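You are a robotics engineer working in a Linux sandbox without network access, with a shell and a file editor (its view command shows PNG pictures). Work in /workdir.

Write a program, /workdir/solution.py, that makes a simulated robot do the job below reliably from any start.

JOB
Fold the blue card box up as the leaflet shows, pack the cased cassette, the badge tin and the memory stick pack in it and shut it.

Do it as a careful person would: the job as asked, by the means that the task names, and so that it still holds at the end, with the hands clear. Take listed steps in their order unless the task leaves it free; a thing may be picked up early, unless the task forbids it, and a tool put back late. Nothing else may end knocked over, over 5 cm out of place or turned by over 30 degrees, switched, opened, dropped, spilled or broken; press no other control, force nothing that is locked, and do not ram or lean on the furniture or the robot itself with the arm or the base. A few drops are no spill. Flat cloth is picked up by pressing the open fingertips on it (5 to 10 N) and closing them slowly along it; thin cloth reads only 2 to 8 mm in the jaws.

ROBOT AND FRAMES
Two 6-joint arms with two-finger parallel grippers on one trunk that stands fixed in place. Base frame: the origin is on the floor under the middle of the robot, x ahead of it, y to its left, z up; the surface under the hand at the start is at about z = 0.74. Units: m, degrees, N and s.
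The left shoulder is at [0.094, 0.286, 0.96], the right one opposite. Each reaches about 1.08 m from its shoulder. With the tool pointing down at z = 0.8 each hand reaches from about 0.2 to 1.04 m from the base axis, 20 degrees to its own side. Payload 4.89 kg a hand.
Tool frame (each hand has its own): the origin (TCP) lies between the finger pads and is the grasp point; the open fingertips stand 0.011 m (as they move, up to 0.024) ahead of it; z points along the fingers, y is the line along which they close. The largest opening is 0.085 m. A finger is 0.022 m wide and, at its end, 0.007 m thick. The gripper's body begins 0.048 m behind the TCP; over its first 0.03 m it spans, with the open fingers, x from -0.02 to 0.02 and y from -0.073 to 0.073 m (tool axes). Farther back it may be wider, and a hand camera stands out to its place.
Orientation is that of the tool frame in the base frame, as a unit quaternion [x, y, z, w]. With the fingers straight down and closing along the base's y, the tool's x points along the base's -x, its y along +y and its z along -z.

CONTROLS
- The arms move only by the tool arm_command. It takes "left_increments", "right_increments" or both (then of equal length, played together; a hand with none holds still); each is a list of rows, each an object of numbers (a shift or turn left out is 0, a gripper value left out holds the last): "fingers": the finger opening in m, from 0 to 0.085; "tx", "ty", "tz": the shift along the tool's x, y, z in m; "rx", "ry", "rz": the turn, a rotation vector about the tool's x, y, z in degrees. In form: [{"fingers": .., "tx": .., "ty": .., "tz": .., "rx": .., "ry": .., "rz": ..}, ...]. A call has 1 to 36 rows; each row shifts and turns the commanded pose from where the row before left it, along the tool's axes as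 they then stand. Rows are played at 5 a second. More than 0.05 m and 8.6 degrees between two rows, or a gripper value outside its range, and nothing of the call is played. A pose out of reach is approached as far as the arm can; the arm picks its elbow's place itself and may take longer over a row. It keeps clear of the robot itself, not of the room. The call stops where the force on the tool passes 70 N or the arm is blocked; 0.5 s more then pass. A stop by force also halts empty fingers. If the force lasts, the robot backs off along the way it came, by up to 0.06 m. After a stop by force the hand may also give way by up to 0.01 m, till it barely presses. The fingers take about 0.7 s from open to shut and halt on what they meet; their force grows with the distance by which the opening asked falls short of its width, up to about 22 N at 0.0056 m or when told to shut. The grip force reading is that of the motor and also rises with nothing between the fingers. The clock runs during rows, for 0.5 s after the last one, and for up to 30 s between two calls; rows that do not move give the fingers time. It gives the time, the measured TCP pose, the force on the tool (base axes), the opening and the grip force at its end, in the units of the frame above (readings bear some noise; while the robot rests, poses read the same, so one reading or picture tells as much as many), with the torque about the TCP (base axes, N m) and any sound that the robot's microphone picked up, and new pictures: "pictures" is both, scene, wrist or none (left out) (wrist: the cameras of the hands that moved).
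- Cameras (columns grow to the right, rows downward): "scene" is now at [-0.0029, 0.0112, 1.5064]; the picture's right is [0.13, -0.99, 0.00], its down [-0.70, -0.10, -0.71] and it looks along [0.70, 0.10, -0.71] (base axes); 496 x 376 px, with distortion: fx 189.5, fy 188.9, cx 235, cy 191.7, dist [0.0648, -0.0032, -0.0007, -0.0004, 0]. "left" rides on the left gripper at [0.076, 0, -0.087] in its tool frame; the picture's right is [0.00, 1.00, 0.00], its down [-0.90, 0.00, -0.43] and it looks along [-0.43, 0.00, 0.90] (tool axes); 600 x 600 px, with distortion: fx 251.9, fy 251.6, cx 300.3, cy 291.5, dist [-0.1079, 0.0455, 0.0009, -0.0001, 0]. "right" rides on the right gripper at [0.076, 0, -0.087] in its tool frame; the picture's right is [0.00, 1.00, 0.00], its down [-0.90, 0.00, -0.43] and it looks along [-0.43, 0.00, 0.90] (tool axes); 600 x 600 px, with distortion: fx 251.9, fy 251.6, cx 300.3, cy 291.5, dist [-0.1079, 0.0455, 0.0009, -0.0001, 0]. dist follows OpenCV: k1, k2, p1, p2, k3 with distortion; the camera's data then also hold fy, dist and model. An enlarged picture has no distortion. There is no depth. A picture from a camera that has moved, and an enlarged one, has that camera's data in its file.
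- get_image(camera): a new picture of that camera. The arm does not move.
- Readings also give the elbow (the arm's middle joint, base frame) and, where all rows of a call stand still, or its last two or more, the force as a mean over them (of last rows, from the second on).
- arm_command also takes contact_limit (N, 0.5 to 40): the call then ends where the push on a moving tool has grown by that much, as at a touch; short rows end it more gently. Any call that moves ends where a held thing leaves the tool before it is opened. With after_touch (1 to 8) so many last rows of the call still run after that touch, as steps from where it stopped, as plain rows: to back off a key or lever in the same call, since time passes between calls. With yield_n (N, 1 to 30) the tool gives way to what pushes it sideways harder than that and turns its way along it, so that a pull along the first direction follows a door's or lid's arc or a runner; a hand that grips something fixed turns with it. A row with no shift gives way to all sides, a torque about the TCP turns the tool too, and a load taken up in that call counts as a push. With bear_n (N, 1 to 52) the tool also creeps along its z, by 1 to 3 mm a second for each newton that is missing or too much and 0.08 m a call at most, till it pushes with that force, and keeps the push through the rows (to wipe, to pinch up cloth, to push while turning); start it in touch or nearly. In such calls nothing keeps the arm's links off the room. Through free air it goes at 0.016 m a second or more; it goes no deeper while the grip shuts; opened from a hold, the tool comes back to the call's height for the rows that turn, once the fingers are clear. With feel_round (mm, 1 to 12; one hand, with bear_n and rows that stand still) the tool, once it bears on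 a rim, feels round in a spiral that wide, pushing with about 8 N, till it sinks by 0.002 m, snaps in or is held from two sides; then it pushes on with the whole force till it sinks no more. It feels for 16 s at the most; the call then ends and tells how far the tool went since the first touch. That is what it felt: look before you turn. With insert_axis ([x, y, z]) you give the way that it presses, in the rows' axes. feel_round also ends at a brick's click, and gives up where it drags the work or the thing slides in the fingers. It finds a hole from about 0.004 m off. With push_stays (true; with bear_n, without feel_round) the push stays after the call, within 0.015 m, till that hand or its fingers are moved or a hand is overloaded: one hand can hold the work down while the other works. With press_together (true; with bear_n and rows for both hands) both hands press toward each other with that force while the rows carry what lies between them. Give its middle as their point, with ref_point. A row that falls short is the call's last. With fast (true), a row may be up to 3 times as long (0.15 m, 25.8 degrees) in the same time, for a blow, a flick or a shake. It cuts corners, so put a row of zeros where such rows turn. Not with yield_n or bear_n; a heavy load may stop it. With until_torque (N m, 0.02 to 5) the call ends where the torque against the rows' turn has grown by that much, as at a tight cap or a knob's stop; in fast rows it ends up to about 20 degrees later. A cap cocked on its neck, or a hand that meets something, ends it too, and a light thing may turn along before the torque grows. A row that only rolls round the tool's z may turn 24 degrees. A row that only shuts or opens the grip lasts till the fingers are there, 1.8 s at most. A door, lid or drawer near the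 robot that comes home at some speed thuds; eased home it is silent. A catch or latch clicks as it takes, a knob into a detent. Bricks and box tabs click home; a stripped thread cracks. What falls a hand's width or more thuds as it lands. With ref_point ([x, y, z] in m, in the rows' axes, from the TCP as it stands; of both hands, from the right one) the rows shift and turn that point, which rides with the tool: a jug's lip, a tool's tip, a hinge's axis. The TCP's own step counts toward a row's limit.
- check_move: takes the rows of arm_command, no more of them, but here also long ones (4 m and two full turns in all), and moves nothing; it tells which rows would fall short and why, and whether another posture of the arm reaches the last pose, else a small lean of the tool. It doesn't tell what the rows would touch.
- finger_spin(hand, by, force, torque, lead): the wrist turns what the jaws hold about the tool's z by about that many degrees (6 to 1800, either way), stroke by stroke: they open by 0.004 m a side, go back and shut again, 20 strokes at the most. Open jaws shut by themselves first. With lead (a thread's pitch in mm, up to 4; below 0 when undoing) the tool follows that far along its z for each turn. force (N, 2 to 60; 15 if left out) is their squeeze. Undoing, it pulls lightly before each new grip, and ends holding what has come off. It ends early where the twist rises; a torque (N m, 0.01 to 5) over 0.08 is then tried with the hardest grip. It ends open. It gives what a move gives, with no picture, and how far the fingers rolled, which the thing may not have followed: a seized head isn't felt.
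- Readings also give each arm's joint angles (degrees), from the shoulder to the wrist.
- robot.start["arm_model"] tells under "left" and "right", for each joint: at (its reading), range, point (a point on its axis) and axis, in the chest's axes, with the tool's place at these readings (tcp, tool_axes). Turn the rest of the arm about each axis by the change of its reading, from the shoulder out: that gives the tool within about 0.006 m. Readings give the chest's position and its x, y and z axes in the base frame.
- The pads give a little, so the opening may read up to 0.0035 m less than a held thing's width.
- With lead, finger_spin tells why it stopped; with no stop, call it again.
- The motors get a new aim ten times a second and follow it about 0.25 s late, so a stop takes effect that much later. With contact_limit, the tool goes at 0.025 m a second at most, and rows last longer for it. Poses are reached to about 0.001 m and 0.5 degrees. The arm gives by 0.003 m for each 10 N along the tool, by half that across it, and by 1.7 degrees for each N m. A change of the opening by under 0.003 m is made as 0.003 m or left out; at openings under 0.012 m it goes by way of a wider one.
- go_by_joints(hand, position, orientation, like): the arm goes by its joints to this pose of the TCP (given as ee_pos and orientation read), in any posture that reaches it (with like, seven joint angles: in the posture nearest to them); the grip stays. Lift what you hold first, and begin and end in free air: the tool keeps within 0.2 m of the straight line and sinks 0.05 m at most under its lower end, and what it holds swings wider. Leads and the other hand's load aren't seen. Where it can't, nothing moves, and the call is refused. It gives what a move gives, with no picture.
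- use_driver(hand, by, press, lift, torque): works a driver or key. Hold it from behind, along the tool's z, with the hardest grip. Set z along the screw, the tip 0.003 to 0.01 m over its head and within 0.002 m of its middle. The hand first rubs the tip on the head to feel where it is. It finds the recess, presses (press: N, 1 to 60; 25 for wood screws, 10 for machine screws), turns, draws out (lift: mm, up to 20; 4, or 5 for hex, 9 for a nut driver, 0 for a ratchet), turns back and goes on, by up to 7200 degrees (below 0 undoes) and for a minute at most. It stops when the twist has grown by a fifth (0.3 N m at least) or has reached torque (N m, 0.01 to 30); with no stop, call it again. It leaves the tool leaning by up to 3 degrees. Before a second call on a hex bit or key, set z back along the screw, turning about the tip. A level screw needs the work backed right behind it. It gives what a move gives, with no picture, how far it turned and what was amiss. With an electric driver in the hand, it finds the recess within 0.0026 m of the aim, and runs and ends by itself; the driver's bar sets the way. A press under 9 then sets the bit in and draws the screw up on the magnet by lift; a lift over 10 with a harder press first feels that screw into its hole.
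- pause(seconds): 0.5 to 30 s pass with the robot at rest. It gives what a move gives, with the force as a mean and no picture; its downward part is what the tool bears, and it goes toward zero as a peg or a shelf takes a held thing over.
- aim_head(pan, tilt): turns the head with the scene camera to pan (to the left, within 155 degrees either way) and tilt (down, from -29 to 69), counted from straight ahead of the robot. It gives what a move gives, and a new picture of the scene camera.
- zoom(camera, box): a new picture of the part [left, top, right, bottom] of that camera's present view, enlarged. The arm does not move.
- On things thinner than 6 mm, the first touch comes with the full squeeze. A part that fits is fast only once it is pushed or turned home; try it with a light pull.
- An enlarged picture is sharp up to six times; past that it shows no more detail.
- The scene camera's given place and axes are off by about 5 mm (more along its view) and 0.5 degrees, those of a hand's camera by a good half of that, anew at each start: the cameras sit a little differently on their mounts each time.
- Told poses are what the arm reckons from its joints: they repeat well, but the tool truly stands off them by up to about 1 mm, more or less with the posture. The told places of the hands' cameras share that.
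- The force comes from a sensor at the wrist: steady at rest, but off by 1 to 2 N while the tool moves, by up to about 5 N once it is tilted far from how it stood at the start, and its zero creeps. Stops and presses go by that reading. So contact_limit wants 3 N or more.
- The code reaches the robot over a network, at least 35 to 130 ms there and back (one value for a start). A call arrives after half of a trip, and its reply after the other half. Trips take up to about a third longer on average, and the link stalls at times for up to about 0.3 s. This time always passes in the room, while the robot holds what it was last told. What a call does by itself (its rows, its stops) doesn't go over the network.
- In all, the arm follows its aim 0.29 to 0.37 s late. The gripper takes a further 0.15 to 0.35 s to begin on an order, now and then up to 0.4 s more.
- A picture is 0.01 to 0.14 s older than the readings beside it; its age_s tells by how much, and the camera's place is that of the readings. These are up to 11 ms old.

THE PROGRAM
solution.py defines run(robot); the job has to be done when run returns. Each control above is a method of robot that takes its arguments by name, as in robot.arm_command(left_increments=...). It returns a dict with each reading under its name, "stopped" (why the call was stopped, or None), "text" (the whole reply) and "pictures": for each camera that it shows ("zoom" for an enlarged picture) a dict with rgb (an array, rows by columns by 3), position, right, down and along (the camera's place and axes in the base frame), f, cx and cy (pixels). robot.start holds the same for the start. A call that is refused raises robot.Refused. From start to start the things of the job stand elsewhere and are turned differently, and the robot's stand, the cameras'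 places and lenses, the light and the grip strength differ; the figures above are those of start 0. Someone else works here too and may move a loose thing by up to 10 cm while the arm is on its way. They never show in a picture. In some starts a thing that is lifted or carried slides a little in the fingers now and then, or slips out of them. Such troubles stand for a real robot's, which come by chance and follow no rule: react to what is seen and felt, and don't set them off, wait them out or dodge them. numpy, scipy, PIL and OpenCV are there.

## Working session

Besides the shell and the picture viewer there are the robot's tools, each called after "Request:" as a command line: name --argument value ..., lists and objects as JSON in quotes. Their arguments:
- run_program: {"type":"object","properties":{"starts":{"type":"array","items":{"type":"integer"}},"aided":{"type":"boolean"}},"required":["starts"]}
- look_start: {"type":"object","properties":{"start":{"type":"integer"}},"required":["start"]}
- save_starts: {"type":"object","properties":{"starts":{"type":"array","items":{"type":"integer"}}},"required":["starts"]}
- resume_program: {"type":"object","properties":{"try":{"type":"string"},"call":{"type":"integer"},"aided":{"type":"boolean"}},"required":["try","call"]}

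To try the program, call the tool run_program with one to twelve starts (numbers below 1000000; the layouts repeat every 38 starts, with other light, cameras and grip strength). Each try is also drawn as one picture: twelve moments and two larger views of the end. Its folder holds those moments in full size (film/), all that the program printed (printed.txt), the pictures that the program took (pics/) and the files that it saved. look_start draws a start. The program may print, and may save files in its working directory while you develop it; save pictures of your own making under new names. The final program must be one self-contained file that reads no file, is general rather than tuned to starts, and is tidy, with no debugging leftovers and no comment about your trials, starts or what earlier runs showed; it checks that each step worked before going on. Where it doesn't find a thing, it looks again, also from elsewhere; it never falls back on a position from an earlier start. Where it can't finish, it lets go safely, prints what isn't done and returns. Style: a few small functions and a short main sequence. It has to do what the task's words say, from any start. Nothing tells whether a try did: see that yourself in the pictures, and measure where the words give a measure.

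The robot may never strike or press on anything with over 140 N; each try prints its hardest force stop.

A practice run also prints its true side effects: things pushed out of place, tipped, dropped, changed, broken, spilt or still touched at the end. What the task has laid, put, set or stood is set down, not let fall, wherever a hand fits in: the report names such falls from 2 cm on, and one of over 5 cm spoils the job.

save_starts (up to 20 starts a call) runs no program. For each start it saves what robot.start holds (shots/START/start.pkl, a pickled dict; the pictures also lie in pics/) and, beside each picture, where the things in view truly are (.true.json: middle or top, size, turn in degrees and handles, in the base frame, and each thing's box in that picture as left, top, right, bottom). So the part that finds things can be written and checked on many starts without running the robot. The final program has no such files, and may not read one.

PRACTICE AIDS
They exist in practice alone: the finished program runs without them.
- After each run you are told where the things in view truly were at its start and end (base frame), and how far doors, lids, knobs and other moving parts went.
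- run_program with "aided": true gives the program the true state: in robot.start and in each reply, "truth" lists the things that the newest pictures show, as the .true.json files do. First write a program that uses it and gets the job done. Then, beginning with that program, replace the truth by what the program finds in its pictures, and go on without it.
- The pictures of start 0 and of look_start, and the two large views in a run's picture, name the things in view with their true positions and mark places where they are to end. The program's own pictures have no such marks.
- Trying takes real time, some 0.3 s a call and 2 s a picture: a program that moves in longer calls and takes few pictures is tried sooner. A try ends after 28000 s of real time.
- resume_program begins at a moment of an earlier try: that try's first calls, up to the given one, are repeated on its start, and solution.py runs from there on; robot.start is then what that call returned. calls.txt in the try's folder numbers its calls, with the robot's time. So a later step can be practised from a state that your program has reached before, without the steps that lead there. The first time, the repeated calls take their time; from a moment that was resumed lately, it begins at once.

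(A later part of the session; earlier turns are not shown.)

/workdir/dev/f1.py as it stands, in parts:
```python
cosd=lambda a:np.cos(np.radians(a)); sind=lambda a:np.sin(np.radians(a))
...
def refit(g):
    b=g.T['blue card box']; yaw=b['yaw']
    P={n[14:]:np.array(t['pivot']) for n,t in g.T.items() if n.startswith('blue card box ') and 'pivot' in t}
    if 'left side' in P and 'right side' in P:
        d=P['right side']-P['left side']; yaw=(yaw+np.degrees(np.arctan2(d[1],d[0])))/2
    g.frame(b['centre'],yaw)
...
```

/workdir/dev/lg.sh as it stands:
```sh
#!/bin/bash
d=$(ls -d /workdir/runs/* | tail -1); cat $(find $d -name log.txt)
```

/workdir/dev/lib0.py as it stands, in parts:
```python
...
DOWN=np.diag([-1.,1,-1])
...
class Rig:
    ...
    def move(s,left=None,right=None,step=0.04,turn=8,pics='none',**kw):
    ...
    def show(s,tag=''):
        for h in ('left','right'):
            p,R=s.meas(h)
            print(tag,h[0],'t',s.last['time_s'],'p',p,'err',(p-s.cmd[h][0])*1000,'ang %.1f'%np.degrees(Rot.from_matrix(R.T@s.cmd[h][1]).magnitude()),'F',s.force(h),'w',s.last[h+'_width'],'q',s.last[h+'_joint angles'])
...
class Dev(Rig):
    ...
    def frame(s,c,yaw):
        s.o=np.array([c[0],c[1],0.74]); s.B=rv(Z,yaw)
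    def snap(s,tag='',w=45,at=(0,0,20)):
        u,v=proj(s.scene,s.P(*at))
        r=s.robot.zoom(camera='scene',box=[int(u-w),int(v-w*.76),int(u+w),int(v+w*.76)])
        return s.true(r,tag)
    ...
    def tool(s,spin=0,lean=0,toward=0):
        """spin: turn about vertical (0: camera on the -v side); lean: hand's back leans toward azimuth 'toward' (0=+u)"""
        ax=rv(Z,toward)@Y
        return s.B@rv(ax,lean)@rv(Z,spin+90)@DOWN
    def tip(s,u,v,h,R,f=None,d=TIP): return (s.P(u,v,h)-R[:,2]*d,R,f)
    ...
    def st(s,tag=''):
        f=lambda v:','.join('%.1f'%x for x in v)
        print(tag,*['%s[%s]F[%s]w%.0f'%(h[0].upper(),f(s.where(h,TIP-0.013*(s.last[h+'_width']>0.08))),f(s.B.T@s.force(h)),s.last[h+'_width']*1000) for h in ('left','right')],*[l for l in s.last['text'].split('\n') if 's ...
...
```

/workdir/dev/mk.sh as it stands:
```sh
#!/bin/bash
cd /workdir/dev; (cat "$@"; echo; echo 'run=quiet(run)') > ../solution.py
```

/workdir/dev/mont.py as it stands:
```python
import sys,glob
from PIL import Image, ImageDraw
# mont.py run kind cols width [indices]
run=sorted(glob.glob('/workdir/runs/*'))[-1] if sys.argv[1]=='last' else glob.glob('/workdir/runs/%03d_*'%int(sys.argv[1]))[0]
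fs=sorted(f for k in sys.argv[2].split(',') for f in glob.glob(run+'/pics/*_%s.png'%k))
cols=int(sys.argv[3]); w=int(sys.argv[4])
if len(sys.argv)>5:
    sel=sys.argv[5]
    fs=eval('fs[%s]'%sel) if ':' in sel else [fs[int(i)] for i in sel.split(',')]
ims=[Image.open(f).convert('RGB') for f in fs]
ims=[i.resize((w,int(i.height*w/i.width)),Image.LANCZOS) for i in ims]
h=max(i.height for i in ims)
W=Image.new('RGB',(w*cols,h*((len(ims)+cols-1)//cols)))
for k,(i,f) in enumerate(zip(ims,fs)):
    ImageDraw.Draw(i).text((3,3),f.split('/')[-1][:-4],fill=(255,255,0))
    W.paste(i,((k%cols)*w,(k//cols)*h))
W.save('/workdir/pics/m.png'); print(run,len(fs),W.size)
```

View /workdir/pics/m.png

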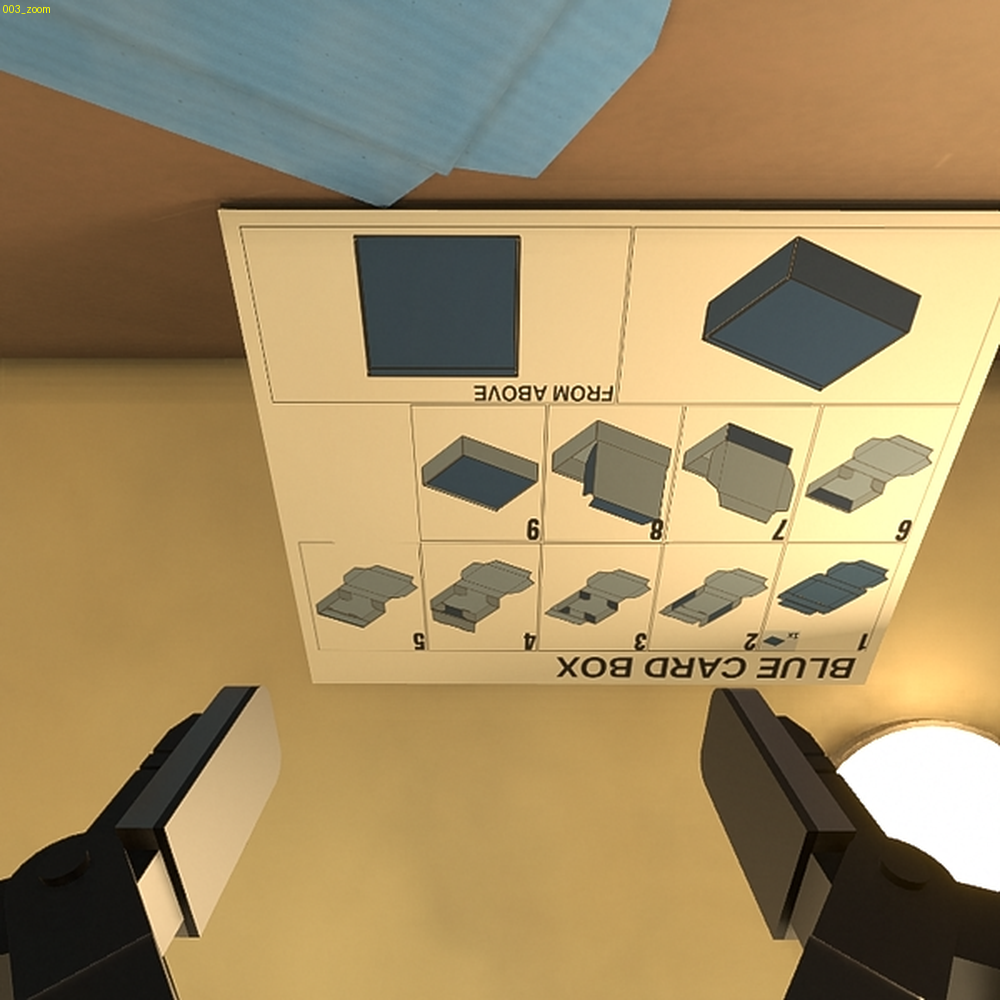

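```bash
cd /workdir/dev; cat > f2.py <<'EOF'
def tipd(w): return (24-56.9+np.sqrt(57.15**2-(w/2-5.5)**2))/1000
def slide(g,h,s,c,yaw,v=0):
    R=g.tool(0); mv=lambda w,**k:g.move(**{h:w},**k)
    mv(g.tip(s*101,v,100,R,0.04)); mv(g.tip(s*101,v,14,R,0.04)); mv([g.tip(s*99,v,14,R,0.02),g.tip(s*96.5,v,14,R,0.0),g.tip(s*96.5,v,14,R,0.0)]); g.st('pinch')
    g.frame(c,yaw); R=g.tool(0)
    mv(g.tip(s*96.5,v,14,R),step=0.015,turn=5); g.st('slid')
    mv([g.tip(s*96.5,v,14,R,0.045)]*2); mv(g.tip(s*96.5,v,110,R)); g.snap('slid',w=60); refit(g)
def jaw(g,u,v,z,lam,w,off,spin=-90):
    """pose with the inner finger's tip, 'off' mm behind its pad face, at (u,v,z)"""
    R=g.tool(spin,lam,270); k=w/2+off
    return g.tip(u,v-k*cosd(lam),z-k*sind(lam),R,w/1000,tipd(w))
def front_wall(g,u=-30):
    RH=g.tool(90,25,30)
    J=lambda *a:jaw(g,u,*a)
    g.move(left=J(-185,110,28,38,7),right=g.tip(45,25,90,RH,0.0)); g.show()
    g.move(left=J(-182,-10,28,38,7),right=g.tip(45,25,10,RH))
    g.move(right=g.tip(45,25,-3,RH),step=0.003); g.st('hold')
    path=[]
    for a in range(0,61,5):
        d=12+a/10; lam=28-a/10
        path.append(J(-76.5-96*cosd(a)-1.5*sind(a)+d*sind(lam),1.5+96*sind(a)-1.5*cosd(a)-d*cosd(lam),lam,38,7))
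    g.move(left=path[:4],step=0.004); g.st('15'); g.snap('15',w=50,at=(0,-80,20))
    g.move(left=path[4:],step=0.01); g.st('60'); g.snap('60',w=50,at=(0,-80,20))
    g.move(left=[J(-76.5-80*cosd(a)-1.5*sind(a),1.5+80*sind(a)-1.5*cosd(a),20,38,7) for a in range(65,91,5)]); g.st('90'); g.snap('90',w=50,at=(0,-80,20))
    g.move(left=[J(-76.5+35*cosd(b)-1.5*sind(b),46.5+35*sind(b)+1.5*cosd(b),20,38,7) for b in range(80,9,-10)]); g.st('top'); g.snap('top',w=50,at=(0,-80,20))
    g.move(left=[J(-44,48,18,38,0),J(-43,38,15,38,0)],step=0.004); g.st('down'); g.snap('down',w=50,at=(0,-80,20))
    g.move(left=[J(-41,20,0,38,0)],step=0.004,turn=3); g.st('down2'); g.snap('down2',w=50,at=(0,-80,20))
    g.move(left=[J(-78.5+w,18,0,w,0) for w in (34,30,26,22,18,14,10)]); g.st('close'); g.snap('close',w=50,at=(0,-80,20))
    g.move(left=[(None,None,0.0)]*4); g.st('shut'); g.snap('shut',w=50,at=(0,-80,20)); print(g.last['text'])
    g.move(left=[(None,None,0.04)]*3); g.st('open'); g.snap('open',w=50,at=(0,-80,20))
EOF
cat > e10.py <<'EOF'
def run(robot):
    g=Dev(robot); g.snap('start'); refit(g)
    g.move(left=([0.6,0.25,0.95],DOWN))
    slide(g,'right',1,(0.604,-0.115),-90)
    front_wall(g)
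EOF
./mk.sh lib0.py f1.py f2.py e10.py
```

```text
(no output)
```

Request:
resume_program --try "013_start17" --call 75 --aided true

```text
start 17: the program ran to its end; ended at 307 s after 31 calls; force stops 0; side effects: set box is still touched; picture: runs/014_start17/film.png
truly, at the start (base frame, m): blue card box middle [0.678, -0.099, 0.741], turned -88.0 degrees; cased cassette middle [0.809, 0.136, 0.775], turned 17.0 degrees; blue card box inside top [0.68, -0.099, 0.743], turned -88.0 degrees; badge tin middle [0.535, 0.109, 0.749], turned 157.0 degrees; memory stick pack middle [0.674, 0.143, 0.748], turned -160.0 degrees; blue card box right front ear middle [0.579, -0.221, 0.741], turned to -0.0 degrees (shut 90.0, open 0.0); cover nut middle [0.704, 0.44, 0.855], turned -90.0 degrees; tape echo mix knob middle [0.65, 0.356, 0.778], turned to 135.0 degrees (shut 0.0, open 270.0); blue card box wall top middle [0.553, -0.103, 0.741], turned to -0.0 degrees (shut 90.0, open 0.0); blue card box front wall middle [0.579, -0.102, 0.741], turned to -0.0 degrees (shut 90.0, open 0.0); blue card box inner wall middle [0.527, -0.103, 0.741], turned to 0.0 degrees (shut 90.0, open 0.0); head cover middle [0.704, 0.44, 0.827], turned -90.0 degrees; blue card box right side middle [0.681, -0.218, 0.741], turned to 0.0 degrees (shut 90.0, open 0.0); tape echo repeat knob middle [0.65, 0.398, 0.778], turned to 135.0 degrees (shut 0.0, open 270.0); tape echo time knob middle [0.65, 0.44, 0.778], turned to 135.0 degrees (shut 0.0, open 270.0); blue card box left front ear middle [0.573, 0.017, 0.741], turned to -0.0 degrees (shut 90.0, open 0.0)
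truly, at the end (base frame, m): blue card box middle [0.606, -0.115, 0.741], turned -90.0 degrees; cased cassette middle [0.809, 0.136, 0.775], turned 17.0 degrees; blue card box inside top [0.607, -0.115, 0.743], turned -90.0 degrees; badge tin middle [0.535, 0.109, 0.749], turned 157.0 degrees; memory stick pack middle [0.674, 0.143, 0.748], turned -160.0 degrees; blue card box left front ear middle [0.532, -0.039, 0.771], turned to 88.4 degrees (shut 90.0, open 0.0); blue card box right back ear middle [0.685, -0.191, 0.768], turned to 75.8 degrees (shut 90.0, open 0.0); blue card box right side middle [0.606, -0.215, 0.764], turned to 80.6 degrees (shut 90.0, open 0.0); blue card box front wall middle [0.506, -0.115, 0.742], turned to -0.0 degrees (shut 90.0, open 0.0); blue card box wall top middle [0.481, -0.115, 0.742], turned to 0.6 degrees (shut 90.0, open 0.0); blue card box back wall middle [0.705, -0.115, 0.742], turned to 0.1 degrees (shut 90.0, open 0.0); blue card box inner wall middle [0.455, -0.115, 0.742], turned to 0.8 degrees (shut 90.0, open 0.0); blue card box right front ear middle [0.527, -0.187, 0.768], turned to 78.1 degrees (shut 90.0, open 0.0); blue card box left side middle [0.606, -0.012, 0.763], turned to 73.7 degrees (shut 90.0, open 0.0); blue card box left back ear middle [0.679, -0.036, 0.77], turned to 90.1 degrees (shut 90.0, open 0.0); blue card box lid middle [0.799, -0.115, 0.742], turned to -0.1 degrees (shut 90.0, open 0.0)
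truly, parts that move: blue card box right front ear turns from 90 (shut) to 0 (open) degrees: -0 at the start, -1.3 to 152.4 on the way, 78.1 at the end; tape echo mix knob turns from 0 (shut) to 270 (open) degrees: 135 at the start, 135 to 135 on the way, 135 at the end; blue card box wall top turns from 90 (shut) to 0 (open) degrees: -0 at the start, -0 to 4.3 on the way, 0.6 at the end; blue card box front wall turns from 90 (shut) to 0 (open) degrees: -0 at the start, -0 to 7.5 on the way, -0 at the end; blue card box inner wall turns from 90 (shut) to 0 (open) degrees: 0 at the start, 0 to 3.7 on the way, 0.8 at the end; blue card box right side turns from 90 (shut) to 0 (open) degrees: 0 at the start, 0 to 134.9 on the way, 80.6 at the end; tape echo repeat knob turns from 0 (shut) to 270 (open) degrees: 135 at the start, 135 to 135 on the way, 135 at the end; tape echo time knob turns from 0 (shut) to 270 (open) degrees: 135 at the start, 135 to 135 on the way, 135 at the end
```

```bash
cd /workdir; dev/lg.sh | cut -c1-260; python3 dev/mont.py last zoom 4 380
```

```text
 | ([0.629, -0.111, 0.741], -87.0, 0) lbe=90 lfe=89 ls=74 rbe=78 rfe=78 rs=75
start | ([0.629, -0.111, 0.741], -87.0, 0) lbe=90 lfe=89 ls=74 rbe=78 rfe=78 rs=75
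pinch L[-361.7,-9.5,186.1]F[0.6,-0.1,0.1]w0 R[96.3,1.0,14.3]F[0.3,-0.7,1.2]w3
slid L[-364.8,-3.4,186.1]F[0.8,-0.0,-0.2]w0 R[96.2,1.1,14.3]F[-0.3,-0.2,2.5]w3
slid | ([0.604, -0.115, 0.741], -90.0, 0) lbe=90 lfe=89 ls=74 rbe=78 rfe=78 rs=80
 l t 282.1 p [ 0.386  -0.0846  0.8582] err [0.659  0.9664 0.4228] ang 0.1 F [0.  0.2 0.2] w 0.038 q [53.0, 25.8, 0.0, 114.4, 157.8, 112.0, -40.3]
 r t 282.1 p [ 0.6346 -0.1685  0.8515] err [ 0.3893  0.2059 -0.2514] ang 0.4 F [-1.1  0.9 -1.4] w 0.0 q [2.6, 31.0, 0.0, 95.4, 114.4, 67.9, -90.1]
hold L[-30.9,-204.0,-22.4]F[-0.2,0.0,0.7]w38 R[44.7,25.8,6.5]F[-0.2,-9.0,24.4]w0
15 L[-31.7,-187.1,-0.2]F[0.1,-3.2,-0.9]w39 R[44.9,27.2,6.3]F[0.9,-4.7,23.8]w0
15 | ([0.605, -0.115, 0.741], -90.0, 0) fw=7 iw=3 lbe=90 lfe=89 ls=74 rbe=75 rfe=78 rs=80 wt=4
60 L[-31.4,-142.5,57.1]F[-0.6,-0.7,-0.1]w38 R[44.9,27.3,6.3]F[1.0,-4.8,24.2]w0
60 | ([0.605, -0.115, 0.741], -90.0, 0) lbe=90 lfe=89 ls=74 rbe=75 rfe=78 rs=80
90 L[-30.9,-101.2,71.9]F[-0.2,-0.4,-0.1]w38 R[44.9,27.3,6.3]F[0.9,-4.7,24.0]w0
90 | ([0.605, -0.115, 0.741], -90.0, 0) lbe=90 lfe=89 ls=74 rbe=75 rfe=78 rs=80
top L[-31.1,-66.0,44.0]F[-0.4,-0.1,0.4]w38 R[44.9,27.3,6.3]F[0.6,-4.5,23.7]w0
top | ([0.605, -0.115, 0.741], -90.0, 0) lbe=90 lfe=89 ls=74 rbe=75 rfe=78 rs=80
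down L[-31.6,-60.3,32.3]F[0.6,-0.6,0.4]w38 R[44.9,27.4,6.3]F[0.8,-4.6,24.3]w0
down | ([0.605, -0.115, 0.741], -90.0, 0) lbe=90 lfe=89 ls=74 rbe=75 rfe=78 rs=80
down2 L[-30.4,-59.3,18.3]F[-0.2,-0.3,0.1]w38 R[44.9,27.4,6.3]F[0.6,-4.9,23.9]w0
down2 | ([0.605, -0.115, 0.741], -90.0, 0) lbe=90 lfe=89 ls=74 rbe=75 rfe=78 rs=80
close L[-30.7,-73.0,17.7]F[0.2,0.2,-0.1]w10 R[44.9,27.4,6.3]F[0.7,-4.3,24.0]w0
close | ([0.605, -0.115, 0.741], -90.0, 0) lbe=90 lfe=89 ls=74 rbe=75 rfe=78 rs=80
   stopped: stopped in row 2 (left hand): the held thing left the tool; the commanded pose is now the 
shut L[-30.4,-72.0,17.7]F[0.0,0.4,-0.2]w0 R[44.9,27.8,7.3]F[0.7,-2.3,2.7]w0
shut | ([0.606, -0.115, 0.741], -90.0, 0) lbe=90 lfe=88 ls=73 rbe=75 rfe=78 rs=80
time_s: 303.7
left_ee_pos: [0.5318, -0.0848, 0.7817]
left_orientation: [0.705, 0.709, 0.001, 0.002]
left_wrist_force: [0.4, 0.0, -0.2]
left_mean force: [0.19, -0.46, -0.1]
left_torque: [-0.02, 0.04, 0.01]
left_width: 0.0
left_gripper_force: 25.0
left_joint angles: [35.7, 41.3, 0.0, 89.5, 131.0, 90.0, -53.9]
left_elbow: [0.283, 0.2509, 1.2789]
right_ee_pos: [0.6369, -0.1687, 0.769]
right_orientation: [0.693, -0.688, -0.209, -0.058]
right_wrist_force: [-2.3, -0.7, 2.7]
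right_mean force: [-4.3, -0.44, 23.79]
right_torque: [0.08, -0.13, -0.07]
right_width: 0.0
right_gripper_force: 25.2
right_joint angles: [2.6, 38.6, 0.0, 97.6, 124.3, 67.9, -90.1]
right_elbow: [0.325, -0.401, 1.2921]
left joints allow a turn about the tool's z of: [120.0, -230.0]
chest position: [-0.0002, -0.0, 0.9602]
chest axes: [[1.0, 0.0, 0.0001], [0.0, 1.0, 0.0], [-0.0001, 0.0, 1.0]]
head pan, tilt: [1.4, 47.6]
stopped in row 2 (left hand): the held thing left the tool; the commanded pose is now the measured one
open L[-30.8,-72.0,18.8]F[0.4,0.2,-0.2]w40 R[44.9,27.8,7.2]F[0.3,-2.3,2.6]w0
open | ([0.606, -0.115, 0.741], -90.0, 0) lbe=90 lfe=88 ls=73 rbe=75 rfe=78 rs=80
/workdir/runs/014_start17 12 (1520, 861)
```

View /workdir/pics/m.png

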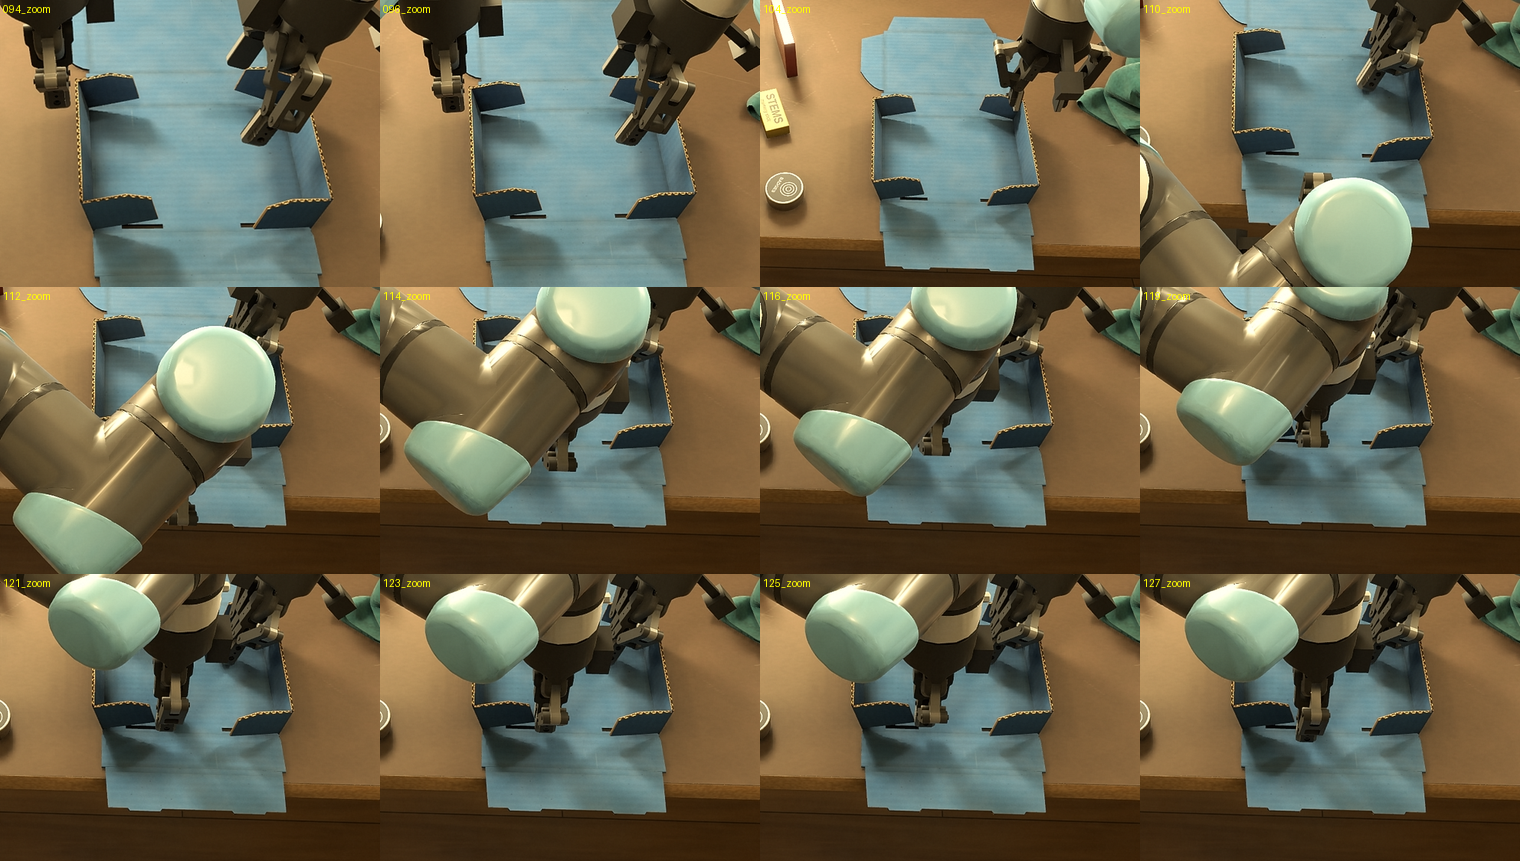

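```bash
cd /workdir/dev; python3 - <<'EOF'
s=open('f2.py').read()
s=s.replace("J(-182,-10,28,38,7),right","J(-182,-25,28,38,7),right").replace("d=12+a/10; lam=28-a/10","d=32-a/6; lam=28-a/10")
s=s.replace("1.5*sind(a)+d*sind(lam)","1.5*sind(a)+d*sind(lam)+2")
open('f2.py','w').write(s)
EOF
cat > e10.py <<'EOF'
def run(robot):
    g=Dev(robot); refit(g)
    front_wall(g)
EOF
./mk.sh lib0.py f1.py f2.py e10.py; grep -n -E "^10[2-6] " ../runs/014_start17/calls.txt
```

```text
102:102 301.8 s zoom
103:103 303.7 s arm_command
104:104 303.7 s zoom
105:105 306.4 s arm_command
106:106 306.5 s zoom
```

Request:
resume_program --try "014_start17" --call 104 --aided true

```text
start 17: the program ran to its end; ended at 336 s after 22 calls; force stops 0; side effects: set box is still touched; set box inner is still touched; picture: runs/015_start17/film.png
truly, at the start (base frame, m): blue card box middle [0.678, -0.099, 0.741], turned -88.0 degrees; cased cassette middle [0.809, 0.136, 0.775], turned 17.0 degrees; blue card box inside top [0.68, -0.099, 0.743], turned -88.0 degrees; badge tin middle [0.535, 0.109, 0.749], turned 157.0 degrees; memory stick pack middle [0.674, 0.143, 0.748], turned -160.0 degrees; blue card box right front ear middle [0.579, -0.221, 0.741], turned to -0.0 degrees (shut 90.0, open 0.0); cover nut middle [0.704, 0.44, 0.855], turned -90.0 degrees; tape echo mix knob middle [0.65, 0.356, 0.778], turned to 135.0 degrees (shut 0.0, open 270.0); blue card box wall top middle [0.553, -0.103, 0.741], turned to -0.0 degrees (shut 90.0, open 0.0); blue card box front wall middle [0.579, -0.102, 0.741], turned to -0.0 degrees (shut 90.0, open 0.0); blue card box inner wall middle [0.527, -0.103, 0.741], turned to 0.0 degrees (shut 90.0, open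 0.0); head cover middle [0.704, 0.44, 0.827], turned -90.0 degrees; blue card box right side middle [0.681, -0.218, 0.741], turned to 0.0 degrees (shut 90.0, open 0.0); tape echo repeat knob middle [0.65, 0.398, 0.778], turned to 135.0 degrees (shut 0.0, open 270.0); tape echo time knob middle [0.65, 0.44, 0.778], turned to 135.0 degrees (shut 0.0, open 270.0); blue card box left front ear middle [0.573, 0.017, 0.741], turned to -0.0 degrees (shut 90.0, open 0.0)
truly, at the end (base frame, m): blue card box middle [0.609, -0.115, 0.741], turned -91.0 degrees; cased cassette middle [0.809, 0.136, 0.775], turned 17.0 degrees; badge tin middle [0.535, 0.109, 0.749], turned 157.0 degrees; memory stick pack middle [0.674, 0.143, 0.748], turned -160.0 degrees; blue card box wall top middle [0.534, -0.114, 0.787], turned to 79.8 degrees (shut 90.0, open 0.0); blue card box front wall middle [0.532, -0.114, 0.764], turned to 88.0 degrees (shut 90.0, open 0.0); blue card box inner wall middle [0.559, -0.114, 0.791], turned to 3.4 degrees (shut 90.0, open 0.0); blue card box left front ear middle [0.541, -0.044, 0.766], turned to 98.5 degrees (shut 90.0, open 0.0); blue card box right side middle [0.608, -0.212, 0.764], turned to 87.1 degrees (shut 90.0, open 0.0); blue card box right back ear middle [0.688, -0.189, 0.765], turned to 74.0 degrees (shut 90.0, open 0.0); blue card box back wall middle [0.708, -0.116, 0.741], turned to 0.2 degrees (shut 90.0, open 0.0); blue card box right front ear middle [0.537, -0.183, 0.765], turned to 94.5 degrees (shut 90.0, open 0.0); blue card box left side middle [0.61, -0.017, 0.764], turned to 86.4 degrees (shut 90.0, open 0.0); blue card box left back ear middle [0.683, -0.043, 0.765], turned to 90.1 degrees (shut 90.0, open 0.0); blue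 card box lid middle [0.802, -0.117, 0.742], turned to -0.1 degrees (shut 90.0, open 0.0); blue card box right lid wing middle [0.804, -0.226, 0.742], turned to 0.0 degrees (shut 90.0, open 0.0)
truly, parts that move: blue card box right front ear turns from 90 (shut) to 0 (open) degrees: -0 at the start, -0 to 128.7 on the way, 94.5 at the end; tape echo mix knob turns from 0 (shut) to 270 (open) degrees: 135 at the start, 135 to 135 on the way, 135 at the end; blue card box wall top turns from 90 (shut) to 0 (open) degrees: -0 at the start, -0 to 89.8 on the way, 79.8 at the end; blue card box front wall turns from 90 (shut) to 0 (open) degrees: -0 at the start, -0 to 96.6 on the way, 88 at the end; blue card box inner wall turns from 90 (shut) to 0 (open) degrees: 0 at the start, 0 to 12.2 on the way, 3.4 at the end; blue card box right side turns from 90 (shut) to 0 (open) degrees: 0 at the start, 0 to 89.9 on the way, 87.1 at the end; tape echo repeat knob turns from 0 (shut) to 270 (open) degrees: 135 at the start, 135 to 135 on the way, 135 at the end; tape echo time knob turns from 0 (shut) to 270 (open) degrees: 135 at the start, 135 to 135 on the way, 135 at the end
```

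```bash
cd /workdir; dev/lg.sh | grep -v -E "^(left|right|chest|head|time)" | cut -c1-200; python3 dev/mont.py last zoom 4 380 -10:; sed -n 75,86p runs/014_start17/calls.txt
```

```text
 | ([0.606, -0.115, 0.741], -90.0, 0) lbe=90 lfe=88 ls=73 rbe=75 rfe=78 rs=80
 l t 305.6 p [ 0.3876 -0.0849  0.8587] err [0.182  0.1    0.9228] ang 0.2 F [0.5 1.1 0.1] w 0.038 q [52.9, 25.8, 0.0, 114.3, 157.8, 112.0, -40.5]
 r t 305.6 p [ 0.6364 -0.1687  0.8508] err [ 0.3286  0.084  -0.9514] ang 0.4 F [-1.3 -0.7 -1.6] w 0.0 q [2.5, 31.2, 0.0, 95.2, 114.3, 67.8, -89.6]
hold L[-30.0,-205.2,-37.1]F[-0.5,-0.3,-0.1]w38 R[45.0,25.3,6.5]F[-0.0,-8.2,24.8]w0
15 L[-30.7,-179.3,-14.2]F[-1.5,-3.3,-1.0]w38 R[45.2,27.8,6.6]F[0.3,-0.9,25.1]w0
15 | ([0.609, -0.115, 0.741], -91.0, 0) fw=10 iw=5 lbe=90 lfe=86 ls=73 rbe=75 rfe=78 rs=80 wt=6
60 L[-30.2,-140.4,52.9]F[0.3,-2.2,-2.2]w38 R[45.2,27.9,6.6]F[-0.0,-0.7,24.6]w0
60 | ([0.609, -0.115, 0.741], -91.0, 0) fw=55 iw=7 lbe=90 lfe=86 ls=73 rbe=75 rfe=80 rs=79 wt=8
90 L[-30.2,-103.1,72.1]F[0.7,-1.6,-1.1]w38 R[45.2,27.9,6.6]F[0.5,-0.9,25.3]w0
90 | ([0.609, -0.115, 0.741], -91.0, 0) fw=83 iw=5 lbe=90 lfe=87 ls=73 rbe=75 rfe=87 rs=77 wt=6
top L[-29.7,-66.5,49.7]F[-0.9,-1.3,8.6]w39 R[45.2,27.8,6.6]F[0.3,-0.5,24.9]w0
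top | ([0.609, -0.115, 0.741], -91.0, 0) fw=96 iw=12 lbe=90 lfe=118 ls=72 rbe=74 rfe=128 rs=76 wt=47
down L[-29.9,-57.8,45.1]F[-3.1,3.0,23.6]w42 R[45.2,27.8,6.6]F[0.4,0.1,24.3]w0
down | ([0.609, -0.115, 0.741], -91.0, 0) fw=96 iw=12 lbe=90 lfe=126 ls=77 rbe=74 rfe=127 rs=76 wt=59
down2 L[-29.7,-60.4,22.4]F[0.2,0.2,7.8]w44 R[45.3,27.8,6.6]F[0.5,-0.5,24.9]w0
down2 | ([0.609, -0.115, 0.741], -91.0, 0) fw=87 iw=6 lbe=90 lfe=113 ls=88 rbe=74 rfe=107 rs=88 wt=86
close L[-29.8,-72.9,21.4]F[0.3,2.3,4.9]w36 R[45.3,27.8,6.6]F[0.5,-0.5,25.0]w0
close | ([0.609, -0.115, 0.741], -91.0, 0) fw=77 iw=7 lbe=90 lfe=93 ls=87 rbe=74 rfe=88 rs=87 wt=89
shut L[-29.8,-73.5,21.4]F[0.5,1.1,4.9]w36 R[45.3,27.8,6.6]F[0.2,-0.8,24.9]w0
shut | ([0.609, -0.115, 0.741], -91.0, 0) fw=77 iw=7 lbe=90 lfe=93 ls=87 rbe=74 rfe=88 rs=88 wt=89
open L[-29.7,-72.6,23.4]F[0.6,-0.7,4.9]w45 R[45.2,27.8,6.6]F[0.4,-0.7,24.7]w0
open | ([0.609, -0.115, 0.741], -91.0, 0) fw=88 iw=3 lbe=90 lfe=98 ls=86 rbe=74 rfe=94 rs=87 wt=79
/workdir/runs/015_start17 10 (1520, 861)
75 265.3 s zoom
76 265.4 s get_image
77 265.4 s zoom
78 268.4 s arm_command
79 271.5 s arm_command
80 272.7 s arm_command
81 274.0 s arm_command
82 275.4 s arm_command
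83 276.9 s arm_command
84 278.1 s arm_command
85 278.2 s zoom
86 282.1 s arm_command
```

View /workdir/pics/m.png

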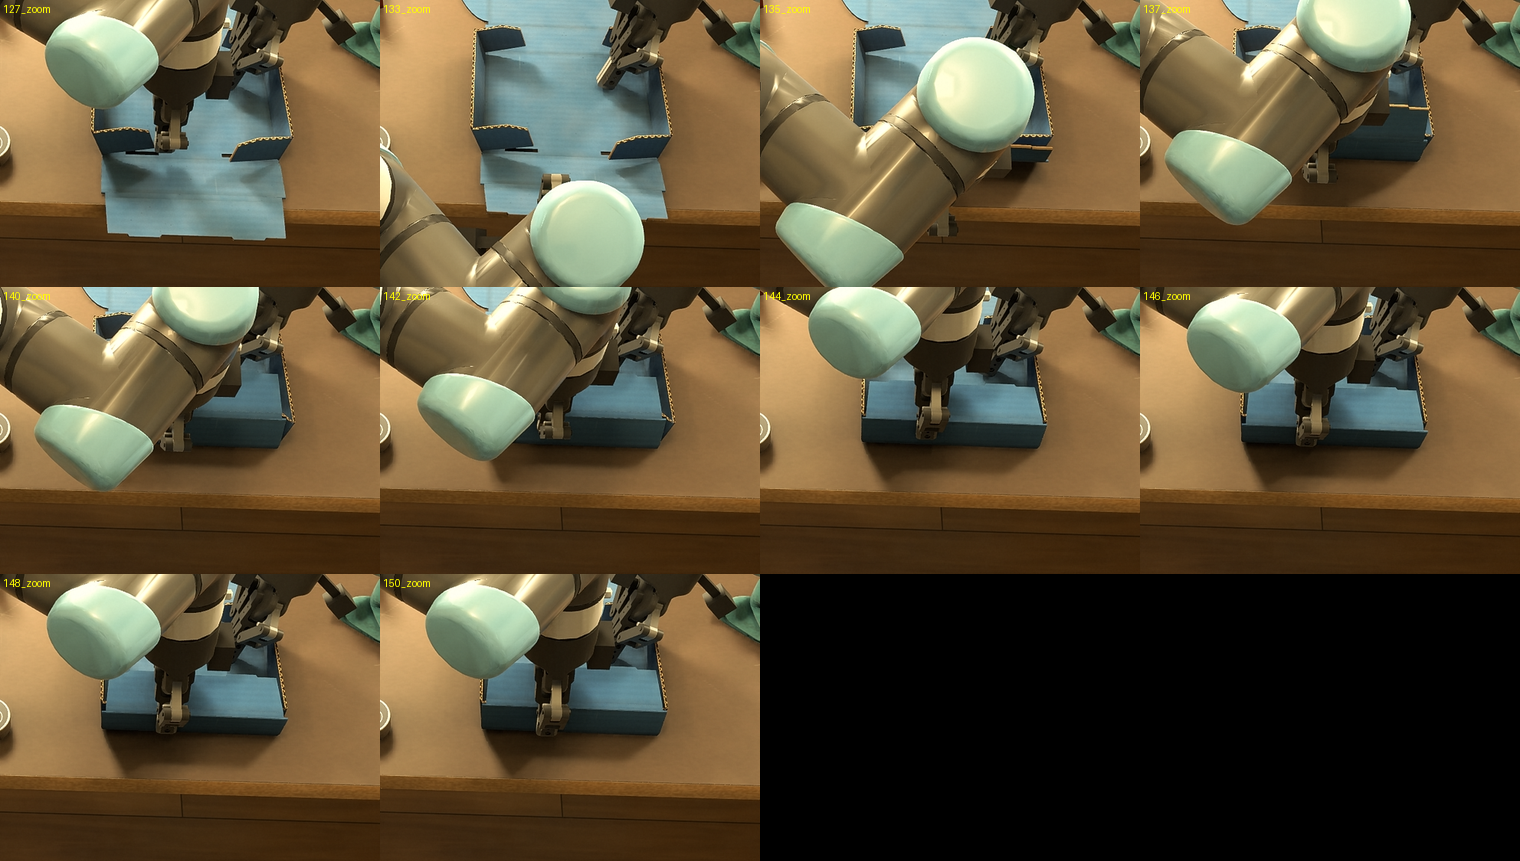

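```bash
cd /workdir; python3 -c "
from PIL import Image
im=Image.open('runs/015_start17/film.png'); print(im.size)
a=im.crop((740,600,1180,1000)).resize((880,800),Image.LANCZOS)
b=Image.open('runs/015_start17/pics/150_zoom.png').convert('RGB'); print(b.size)
W=Image.new('RGB',(880+b.width,800)); W.paste(a,(0,0)); W.paste(b,(880,0)); W.save('pics/m.png')"
```

```text
(1280, 1000)
(496, 375)
```

View /workdir/pics/m.png

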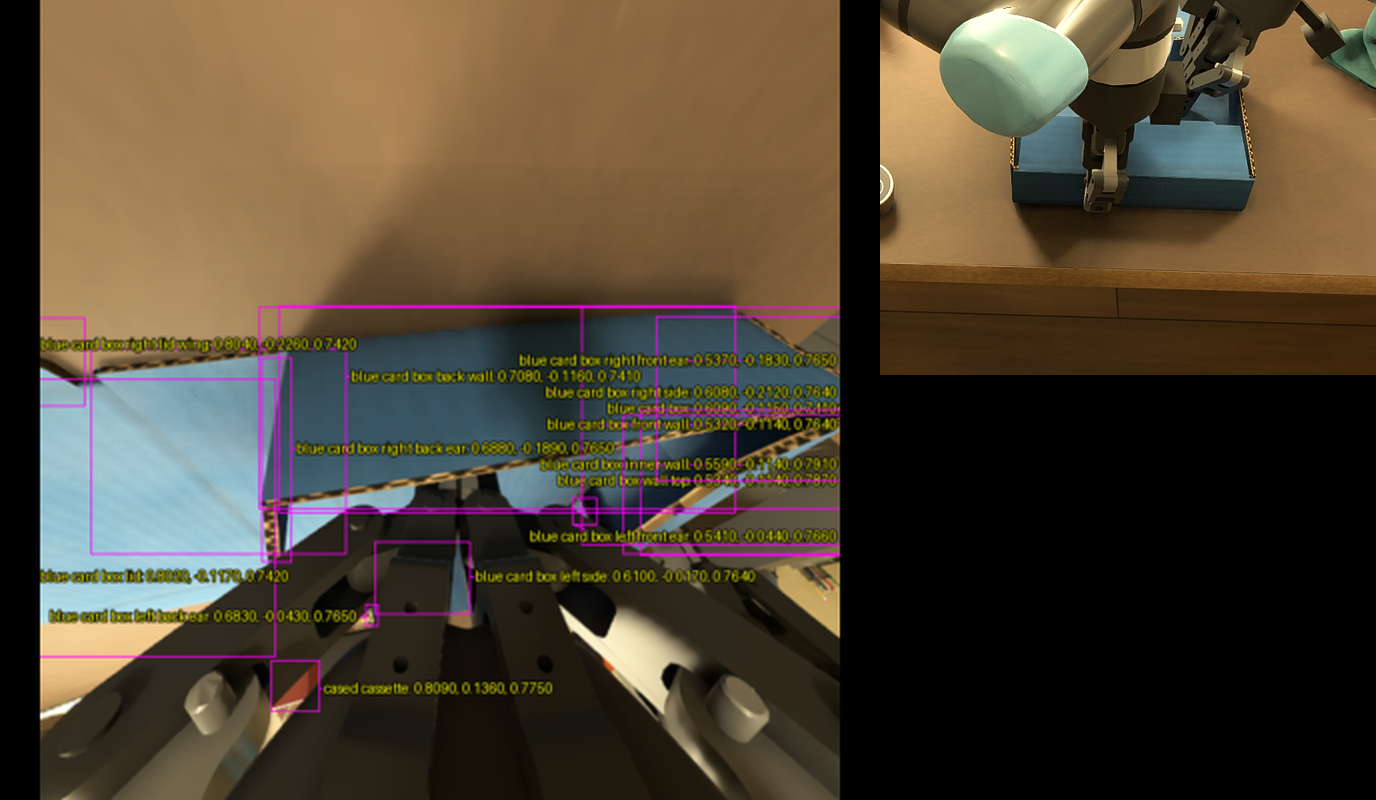

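```bash
cd /workdir/dev; python3 - <<'EOF'
s=open('f2.py').read()
s=s[:s.index('def jaw')]+'''
def poke(g,u,v,z,lam,c,spin=-90):
    """closed fingers leaning lam toward -v, with the tip's corner c (+1 far, -1 near) at (u,v,z)"""
    R=g.tool(spin,lam,270)
    return g.tip(u,v-6.5*c*cosd(lam),z-6.5*c*sind(lam),R,0.0)
def front_wall(g,u=-30):
    RH=g.tool(90,25,30)
    J=lambda *a:poke(g,u,*a)
    S=lambda t:(g.st(t),g.snap(t,w=50,at=(0,-80,20)))
    g.move(left=J(-185,110,35,1),right=g.tip(45,25,90,RH,0.0))
    g.move(left=J(-182,-20,35,1),right=g.tip(45,25,10,RH)); g.show()
    g.move(right=g.tip(45,25,-8,RH),step=0.003); g.st('hold')
    path=[]
    for a in range(0,61,5):
        d=26-a/10; lam=35-a/5
        path.append(J(-76.5-96*cosd(a)-1.5*sind(a)+d*sind(lam),1.5+96*sind(a)-1.5*cosd(a)-d*cosd(lam),lam,1))
    g.move(left=path[:1],step=0.004); S('0')
    g.move(left=path[1:4],step=0.004); S('15')
    g.move(left=path[4:],step=0.01); g.st('60')
    g.move(left=[J(-76.5-80*cosd(a)-1.5*sind(a),1.5+80*sind(a)-1.5*cosd(a),20,1) for a in range(65,91,5)]); S('90')
    def over(b):
        lam=np.interp(b,[-90,0,60],[-12,10,20]); hv=np.interp(b,[0,90],[-70,-76.5]); r=np.interp(b,[-90,-40,0,90],[33,33,33,35])
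        return J(hv+r*cosd(b)-1.5*sind(b),46.5+r*sind(b)+1.5*cosd(b),lam,np.clip((b-lam)/10,-1,1))
    for b in (30,0,-20,-40,-60,-80,-95,-105):
        b0=locals().get('b0',90)
        g.move(left=[over(x) for x in np.arange(b0-5,b-1,-5)]); S(b); b0=b
    g.move(left=J(-45,20,-12,-1),step=0.005); S('off')
    g.move(left=J(-45,100,0,-1)); S('up')
'''
open('f2.py','w').write(s)
EOF
./mk.sh lib0.py f1.py f2.py e10.py
```

```text
(no output)
```

Request:
resume_program --try "014_start17" --call 85 --aided true

```text
start 17: the program ran to its end; ended at 311 s after 31 calls; force stops 2, the hardest at 77 N; side effects: set box is still touched; set box right back ear is still touched; picture: runs/016_start17/film.png
truly, at the start (base frame, m): blue card box middle [0.678, -0.099, 0.741], turned -88.0 degrees; cased cassette middle [0.809, 0.136, 0.775], turned 17.0 degrees; blue card box inside top [0.68, -0.099, 0.743], turned -88.0 degrees; badge tin middle [0.535, 0.109, 0.749], turned 157.0 degrees; memory stick pack middle [0.674, 0.143, 0.748], turned -160.0 degrees; blue card box right front ear middle [0.579, -0.221, 0.741], turned to -0.0 degrees (shut 90.0, open 0.0); cover nut middle [0.704, 0.44, 0.855], turned -90.0 degrees; tape echo mix knob middle [0.65, 0.356, 0.778], turned to 135.0 degrees (shut 0.0, open 270.0); blue card box wall top middle [0.553, -0.103, 0.741], turned to -0.0 degrees (shut 90.0, open 0.0); blue card box front wall middle [0.579, -0.102, 0.741], turned to -0.0 degrees (shut 90.0, open 0.0); blue card box inner wall middle [0.527, -0.103, 0.741], turned to 0.0 degrees (shut 90.0, open 0.0); head cover middle [0.704, 0.44, 0.827], turned -90.0 degrees; blue card box right side middle [0.681, -0.218, 0.741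], turned to 0.0 degrees (shut 90.0, open 0.0); tape echo repeat knob middle [0.65, 0.398, 0.778], turned to 135.0 degrees (shut 0.0, open 270.0); tape echo time knob middle [0.65, 0.44, 0.778], turned to 135.0 degrees (shut 0.0, open 270.0); blue card box left front ear middle [0.573, 0.017, 0.741], turned to -0.0 degrees (shut 90.0, open 0.0)
truly, at the end (base frame, m): blue card box middle [0.595, -0.116, 0.741], turned -90.0 degrees; cased cassette middle [0.809, 0.136, 0.775], turned 17.0 degrees; blue card box inside top [0.597, -0.116, 0.743], turned -90.0 degrees; badge tin middle [0.535, 0.109, 0.749], turned 157.0 degrees; memory stick pack middle [0.674, 0.143, 0.748], turned -160.0 degrees; blue card box right back ear middle [0.681, -0.192, 0.766], turned to 59.8 degrees (shut 90.0, open 0.0); blue card box right side middle [0.595, -0.214, 0.764], turned to 85.2 degrees (shut 90.0, open 0.0); blue card box back wall middle [0.694, -0.116, 0.741], turned to 0.0 degrees (shut 90.0, open 0.0); blue card box inner wall middle [0.508, -0.115, 0.803], turned to 35.7 degrees (shut 90.0, open 0.0); blue card box wall top middle [0.494, -0.115, 0.782], turned to 38.2 degrees (shut 90.0, open 0.0); blue card box left front ear middle [0.522, -0.043, 0.768], turned to 89.3 degrees (shut 90.0, open 0.0); blue card box right front ear middle [0.519, -0.185, 0.766], turned to 84.4 degrees (shut 90.0, open 0.0); blue card box front wall middle [0.506, -0.115, 0.76], turned to 56.0 degrees (shut 90.0, open 0.0); blue card box left side middle [0.596, -0.016, 0.764], turned to 81.2 degrees (shut 90.0, open 0.0); blue card box left back ear middle [0.669, -0.041, 0.768], turned to 90.0 degrees (shut 90.0, open 0.0); blue card box lid middle [0.788, -0.117, 0.742], turned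 to -0.0 degrees (shut 90.0, open 0.0)
truly, parts that move: blue card box right front ear turns from 90 (shut) to 0 (open) degrees: -0 at the start, -0 to 140.5 on the way, 84.4 at the end; tape echo mix knob turns from 0 (shut) to 270 (open) degrees: 135 at the start, 135 to 135 on the way, 135 at the end; blue card box wall top turns from 90 (shut) to 0 (open) degrees: -0 at the start, -0 to 74.6 on the way, 38.2 at the end; blue card box front wall turns from 90 (shut) to 0 (open) degrees: -0 at the start, -0 to 99.1 on the way, 56 at the end; blue card box inner wall turns from 90 (shut) to 0 (open) degrees: 0 at the start, 0 to 74.7 on the way, 35.7 at the end; blue card box right side turns from 90 (shut) to 0 (open) degrees: 0 at the start, 0 to 89.9 on the way, 85.2 at the end; tape echo repeat knob turns from 0 (shut) to 270 (open) degrees: 135 at the start, 135 to 135 on the way, 135 at the end; tape echo time knob turns from 0 (shut) to 270 (open) degrees: 135 at the start, 135 to 135 on the way, 135 at the end
```

```bash
cd /workdir; dev/lg.sh | grep -v -E "^(left|right|chest|head|time)" | cut -c1-200; python3 dev/mont.py last zoom 4 380 -12:
```

```text
 | ([0.604, -0.115, 0.741], -90.0, 0) lbe=90 lfe=89 ls=74 rbe=78 rfe=78 rs=80
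 l t 282.8 p [ 0.4031 -0.085   0.7364] err [0.2674 0.5211 0.4686] ang 0.2 F [-0.1  0.8  0.3] w 0.0 q [53.8, 44.5, 0.0, 114.9, 181.9, 117.7, -41.8]
 r t 282.8 p [ 0.6348 -0.1684  0.772 ] err [0.5893 0.3059 0.2486] ang 0.1 F [-1.7 -0.3 -1.1] w 0.0 q [2.6, 38.2, 0.0, 97.8, 123.8, 67.8, -89.9]
hold L[-30.1,-187.5,-22.5]F[-0.7,0.2,0.4]w0 R[44.6,25.5,6.2]F[-0.8,-8.4,34.0]w0
0 L[-30.5,-163.8,-24.3]F[-0.7,-3.4,-0.1]w0 R[44.6,26.4,6.3]F[-1.0,-6.5,34.0]w0
0 | ([0.605, -0.114, 0.741], -90.0, 0) fw=3 lbe=90 lfe=89 ls=74 rbe=75 rfe=78 rs=80 wt=1
15 L[-30.9,-162.2,1.0]F[-0.2,-1.9,-1.7]w0 R[44.6,26.6,6.3]F[-0.9,-6.0,33.3]w0
15 | ([0.605, -0.114, 0.741], -90.0, 0) fw=12 iw=5 lbe=90 lfe=89 ls=74 rbe=75 rfe=78 rs=80 wt=6
60 L[-30.3,-124.6,63.6]F[0.1,-2.5,-1.9]w0 R[44.5,26.7,6.3]F[-1.3,-5.8,33.6]w0
90 L[-30.4,-84.6,80.2]F[0.1,-2.1,-0.9]w0 R[44.5,26.8,6.3]F[-1.5,-5.7,33.6]w0
90 | ([0.606, -0.114, 0.741], -90.0, 0) fw=84 iw=6 lbe=90 lfe=89 ls=74 rbe=74 rfe=88 rs=78 wt=6
30 L[-30.0,-49.8,67.0]F[-0.4,-1.8,6.2]w0 R[44.6,26.9,6.4]F[-1.3,-5.3,33.1]w0
30 | ([0.606, -0.114, 0.741], -90.0, 0) fw=95 iw=12 lbe=90 lfe=114 ls=73 rbe=73 rfe=127 rs=77 wt=33
0 L[-29.2,-35.0,57.3]F[-0.7,-14.4,16.3]w0 R[44.7,27.2,6.4]F[-1.3,-3.4,32.4]w0
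0 | ([0.606, -0.114, 0.741], -90.0, 0) fw=99 iw=14 lbe=90 lfe=128 ls=73 rbe=72 rfe=140 rs=75 wt=51
-20 L[-29.4,-34.0,55.0]F[-4.0,-14.3,35.7]w0 R[44.8,27.5,6.4]F[-0.9,-2.0,30.8]w0
-20 | ([0.606, -0.114, 0.741], -91.0, 0) fw=99 iw=17 lbe=90 lfe=131 ls=75 rbe=72 rfe=135 rs=74 wt=52
-40 L[-29.3,-34.1,53.4]F[-5.2,-6.3,53.0]w0 R[44.8,27.5,6.4]F[-0.7,-1.6,30.5]w0
-40 | ([0.606, -0.114, 0.741], -91.0, 0) fw=98 iw=22 lbe=90 lfe=133 ls=76 rbe=72 rfe=136 rs=75 wt=51
-60 L[-29.1,-34.2,52.3]F[-6.4,9.3,64.4]w0 R[44.8,27.6,6.4]F[-0.4,-2.2,30.9]w0
-60 | ([0.606, -0.115, 0.741], -91.0, 0) fw=98 iw=26 lbe=90 lfe=135 ls=77 rbe=72 rfe=137 rs=76 wt=51
   stopped: stopped in row 4 (left hand): the force on the tool passed its limit at 73 N (the readings
-80 L[-29.0,-34.3,53.4]F[0.6,-2.2,4.9]w0 R[45.0,28.3,7.2]F[-0.1,-2.5,2.7]w0
-80 | ([0.607, -0.115, 0.741], -91.0, 0) fw=96 iw=24 lbe=90 lfe=134 ls=77 rbe=72 rfe=134 rs=77 wt=53
   stopped: stopped in row 4 (left hand): the force on the tool passed its limit at 77 N (the readings
-95 L[-28.6,-36.2,50.2]F[0.4,-2.6,5.3]w0 R[45.5,29.2,7.2]F[1.0,-2.3,1.5]w0
-95 | ([0.608, -0.115, 0.741], -91.0, 0) fw=92 iw=27 lbe=90 lfe=126 ls=83 rbe=72 rfe=122 rs=84 wt=61
-105 L[-27.2,-55.8,43.4]F[-0.6,21.0,62.7]w0 R[45.2,28.3,7.7]F[-0.6,-1.9,0.6]w0
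-105 | ([0.595, -0.116, 0.741], -90.0, 0) fw=84 iw=33 lbe=90 lfe=116 ls=92 rbe=62 rfe=89 rs=87 wt=74
off L[-27.2,-38.0,35.3]F[2.1,-6.5,38.3]w0 R[45.2,28.2,7.6]F[-0.7,-1.8,0.3]w0
off | ([0.595, -0.116, 0.741], -90.0, 0) fw=89 iw=74 lbe=90 lfe=116 ls=92 rbe=62 rfe=91 rs=85 wt=37
up L[-30.3,-38.7,99.1]F[0.8,0.5,-0.2]w0 R[45.2,28.9,7.3]F[-0.8,-1.7,2.0]w0
up | ([0.595, -0.116, 0.741], -90.0, 0) fw=56 iw=35 lbe=90 lfe=89 ls=81 rbe=59 rfe=84 rs=85 wt=38
/workdir/runs/016_start17 12 (1520, 861)
```

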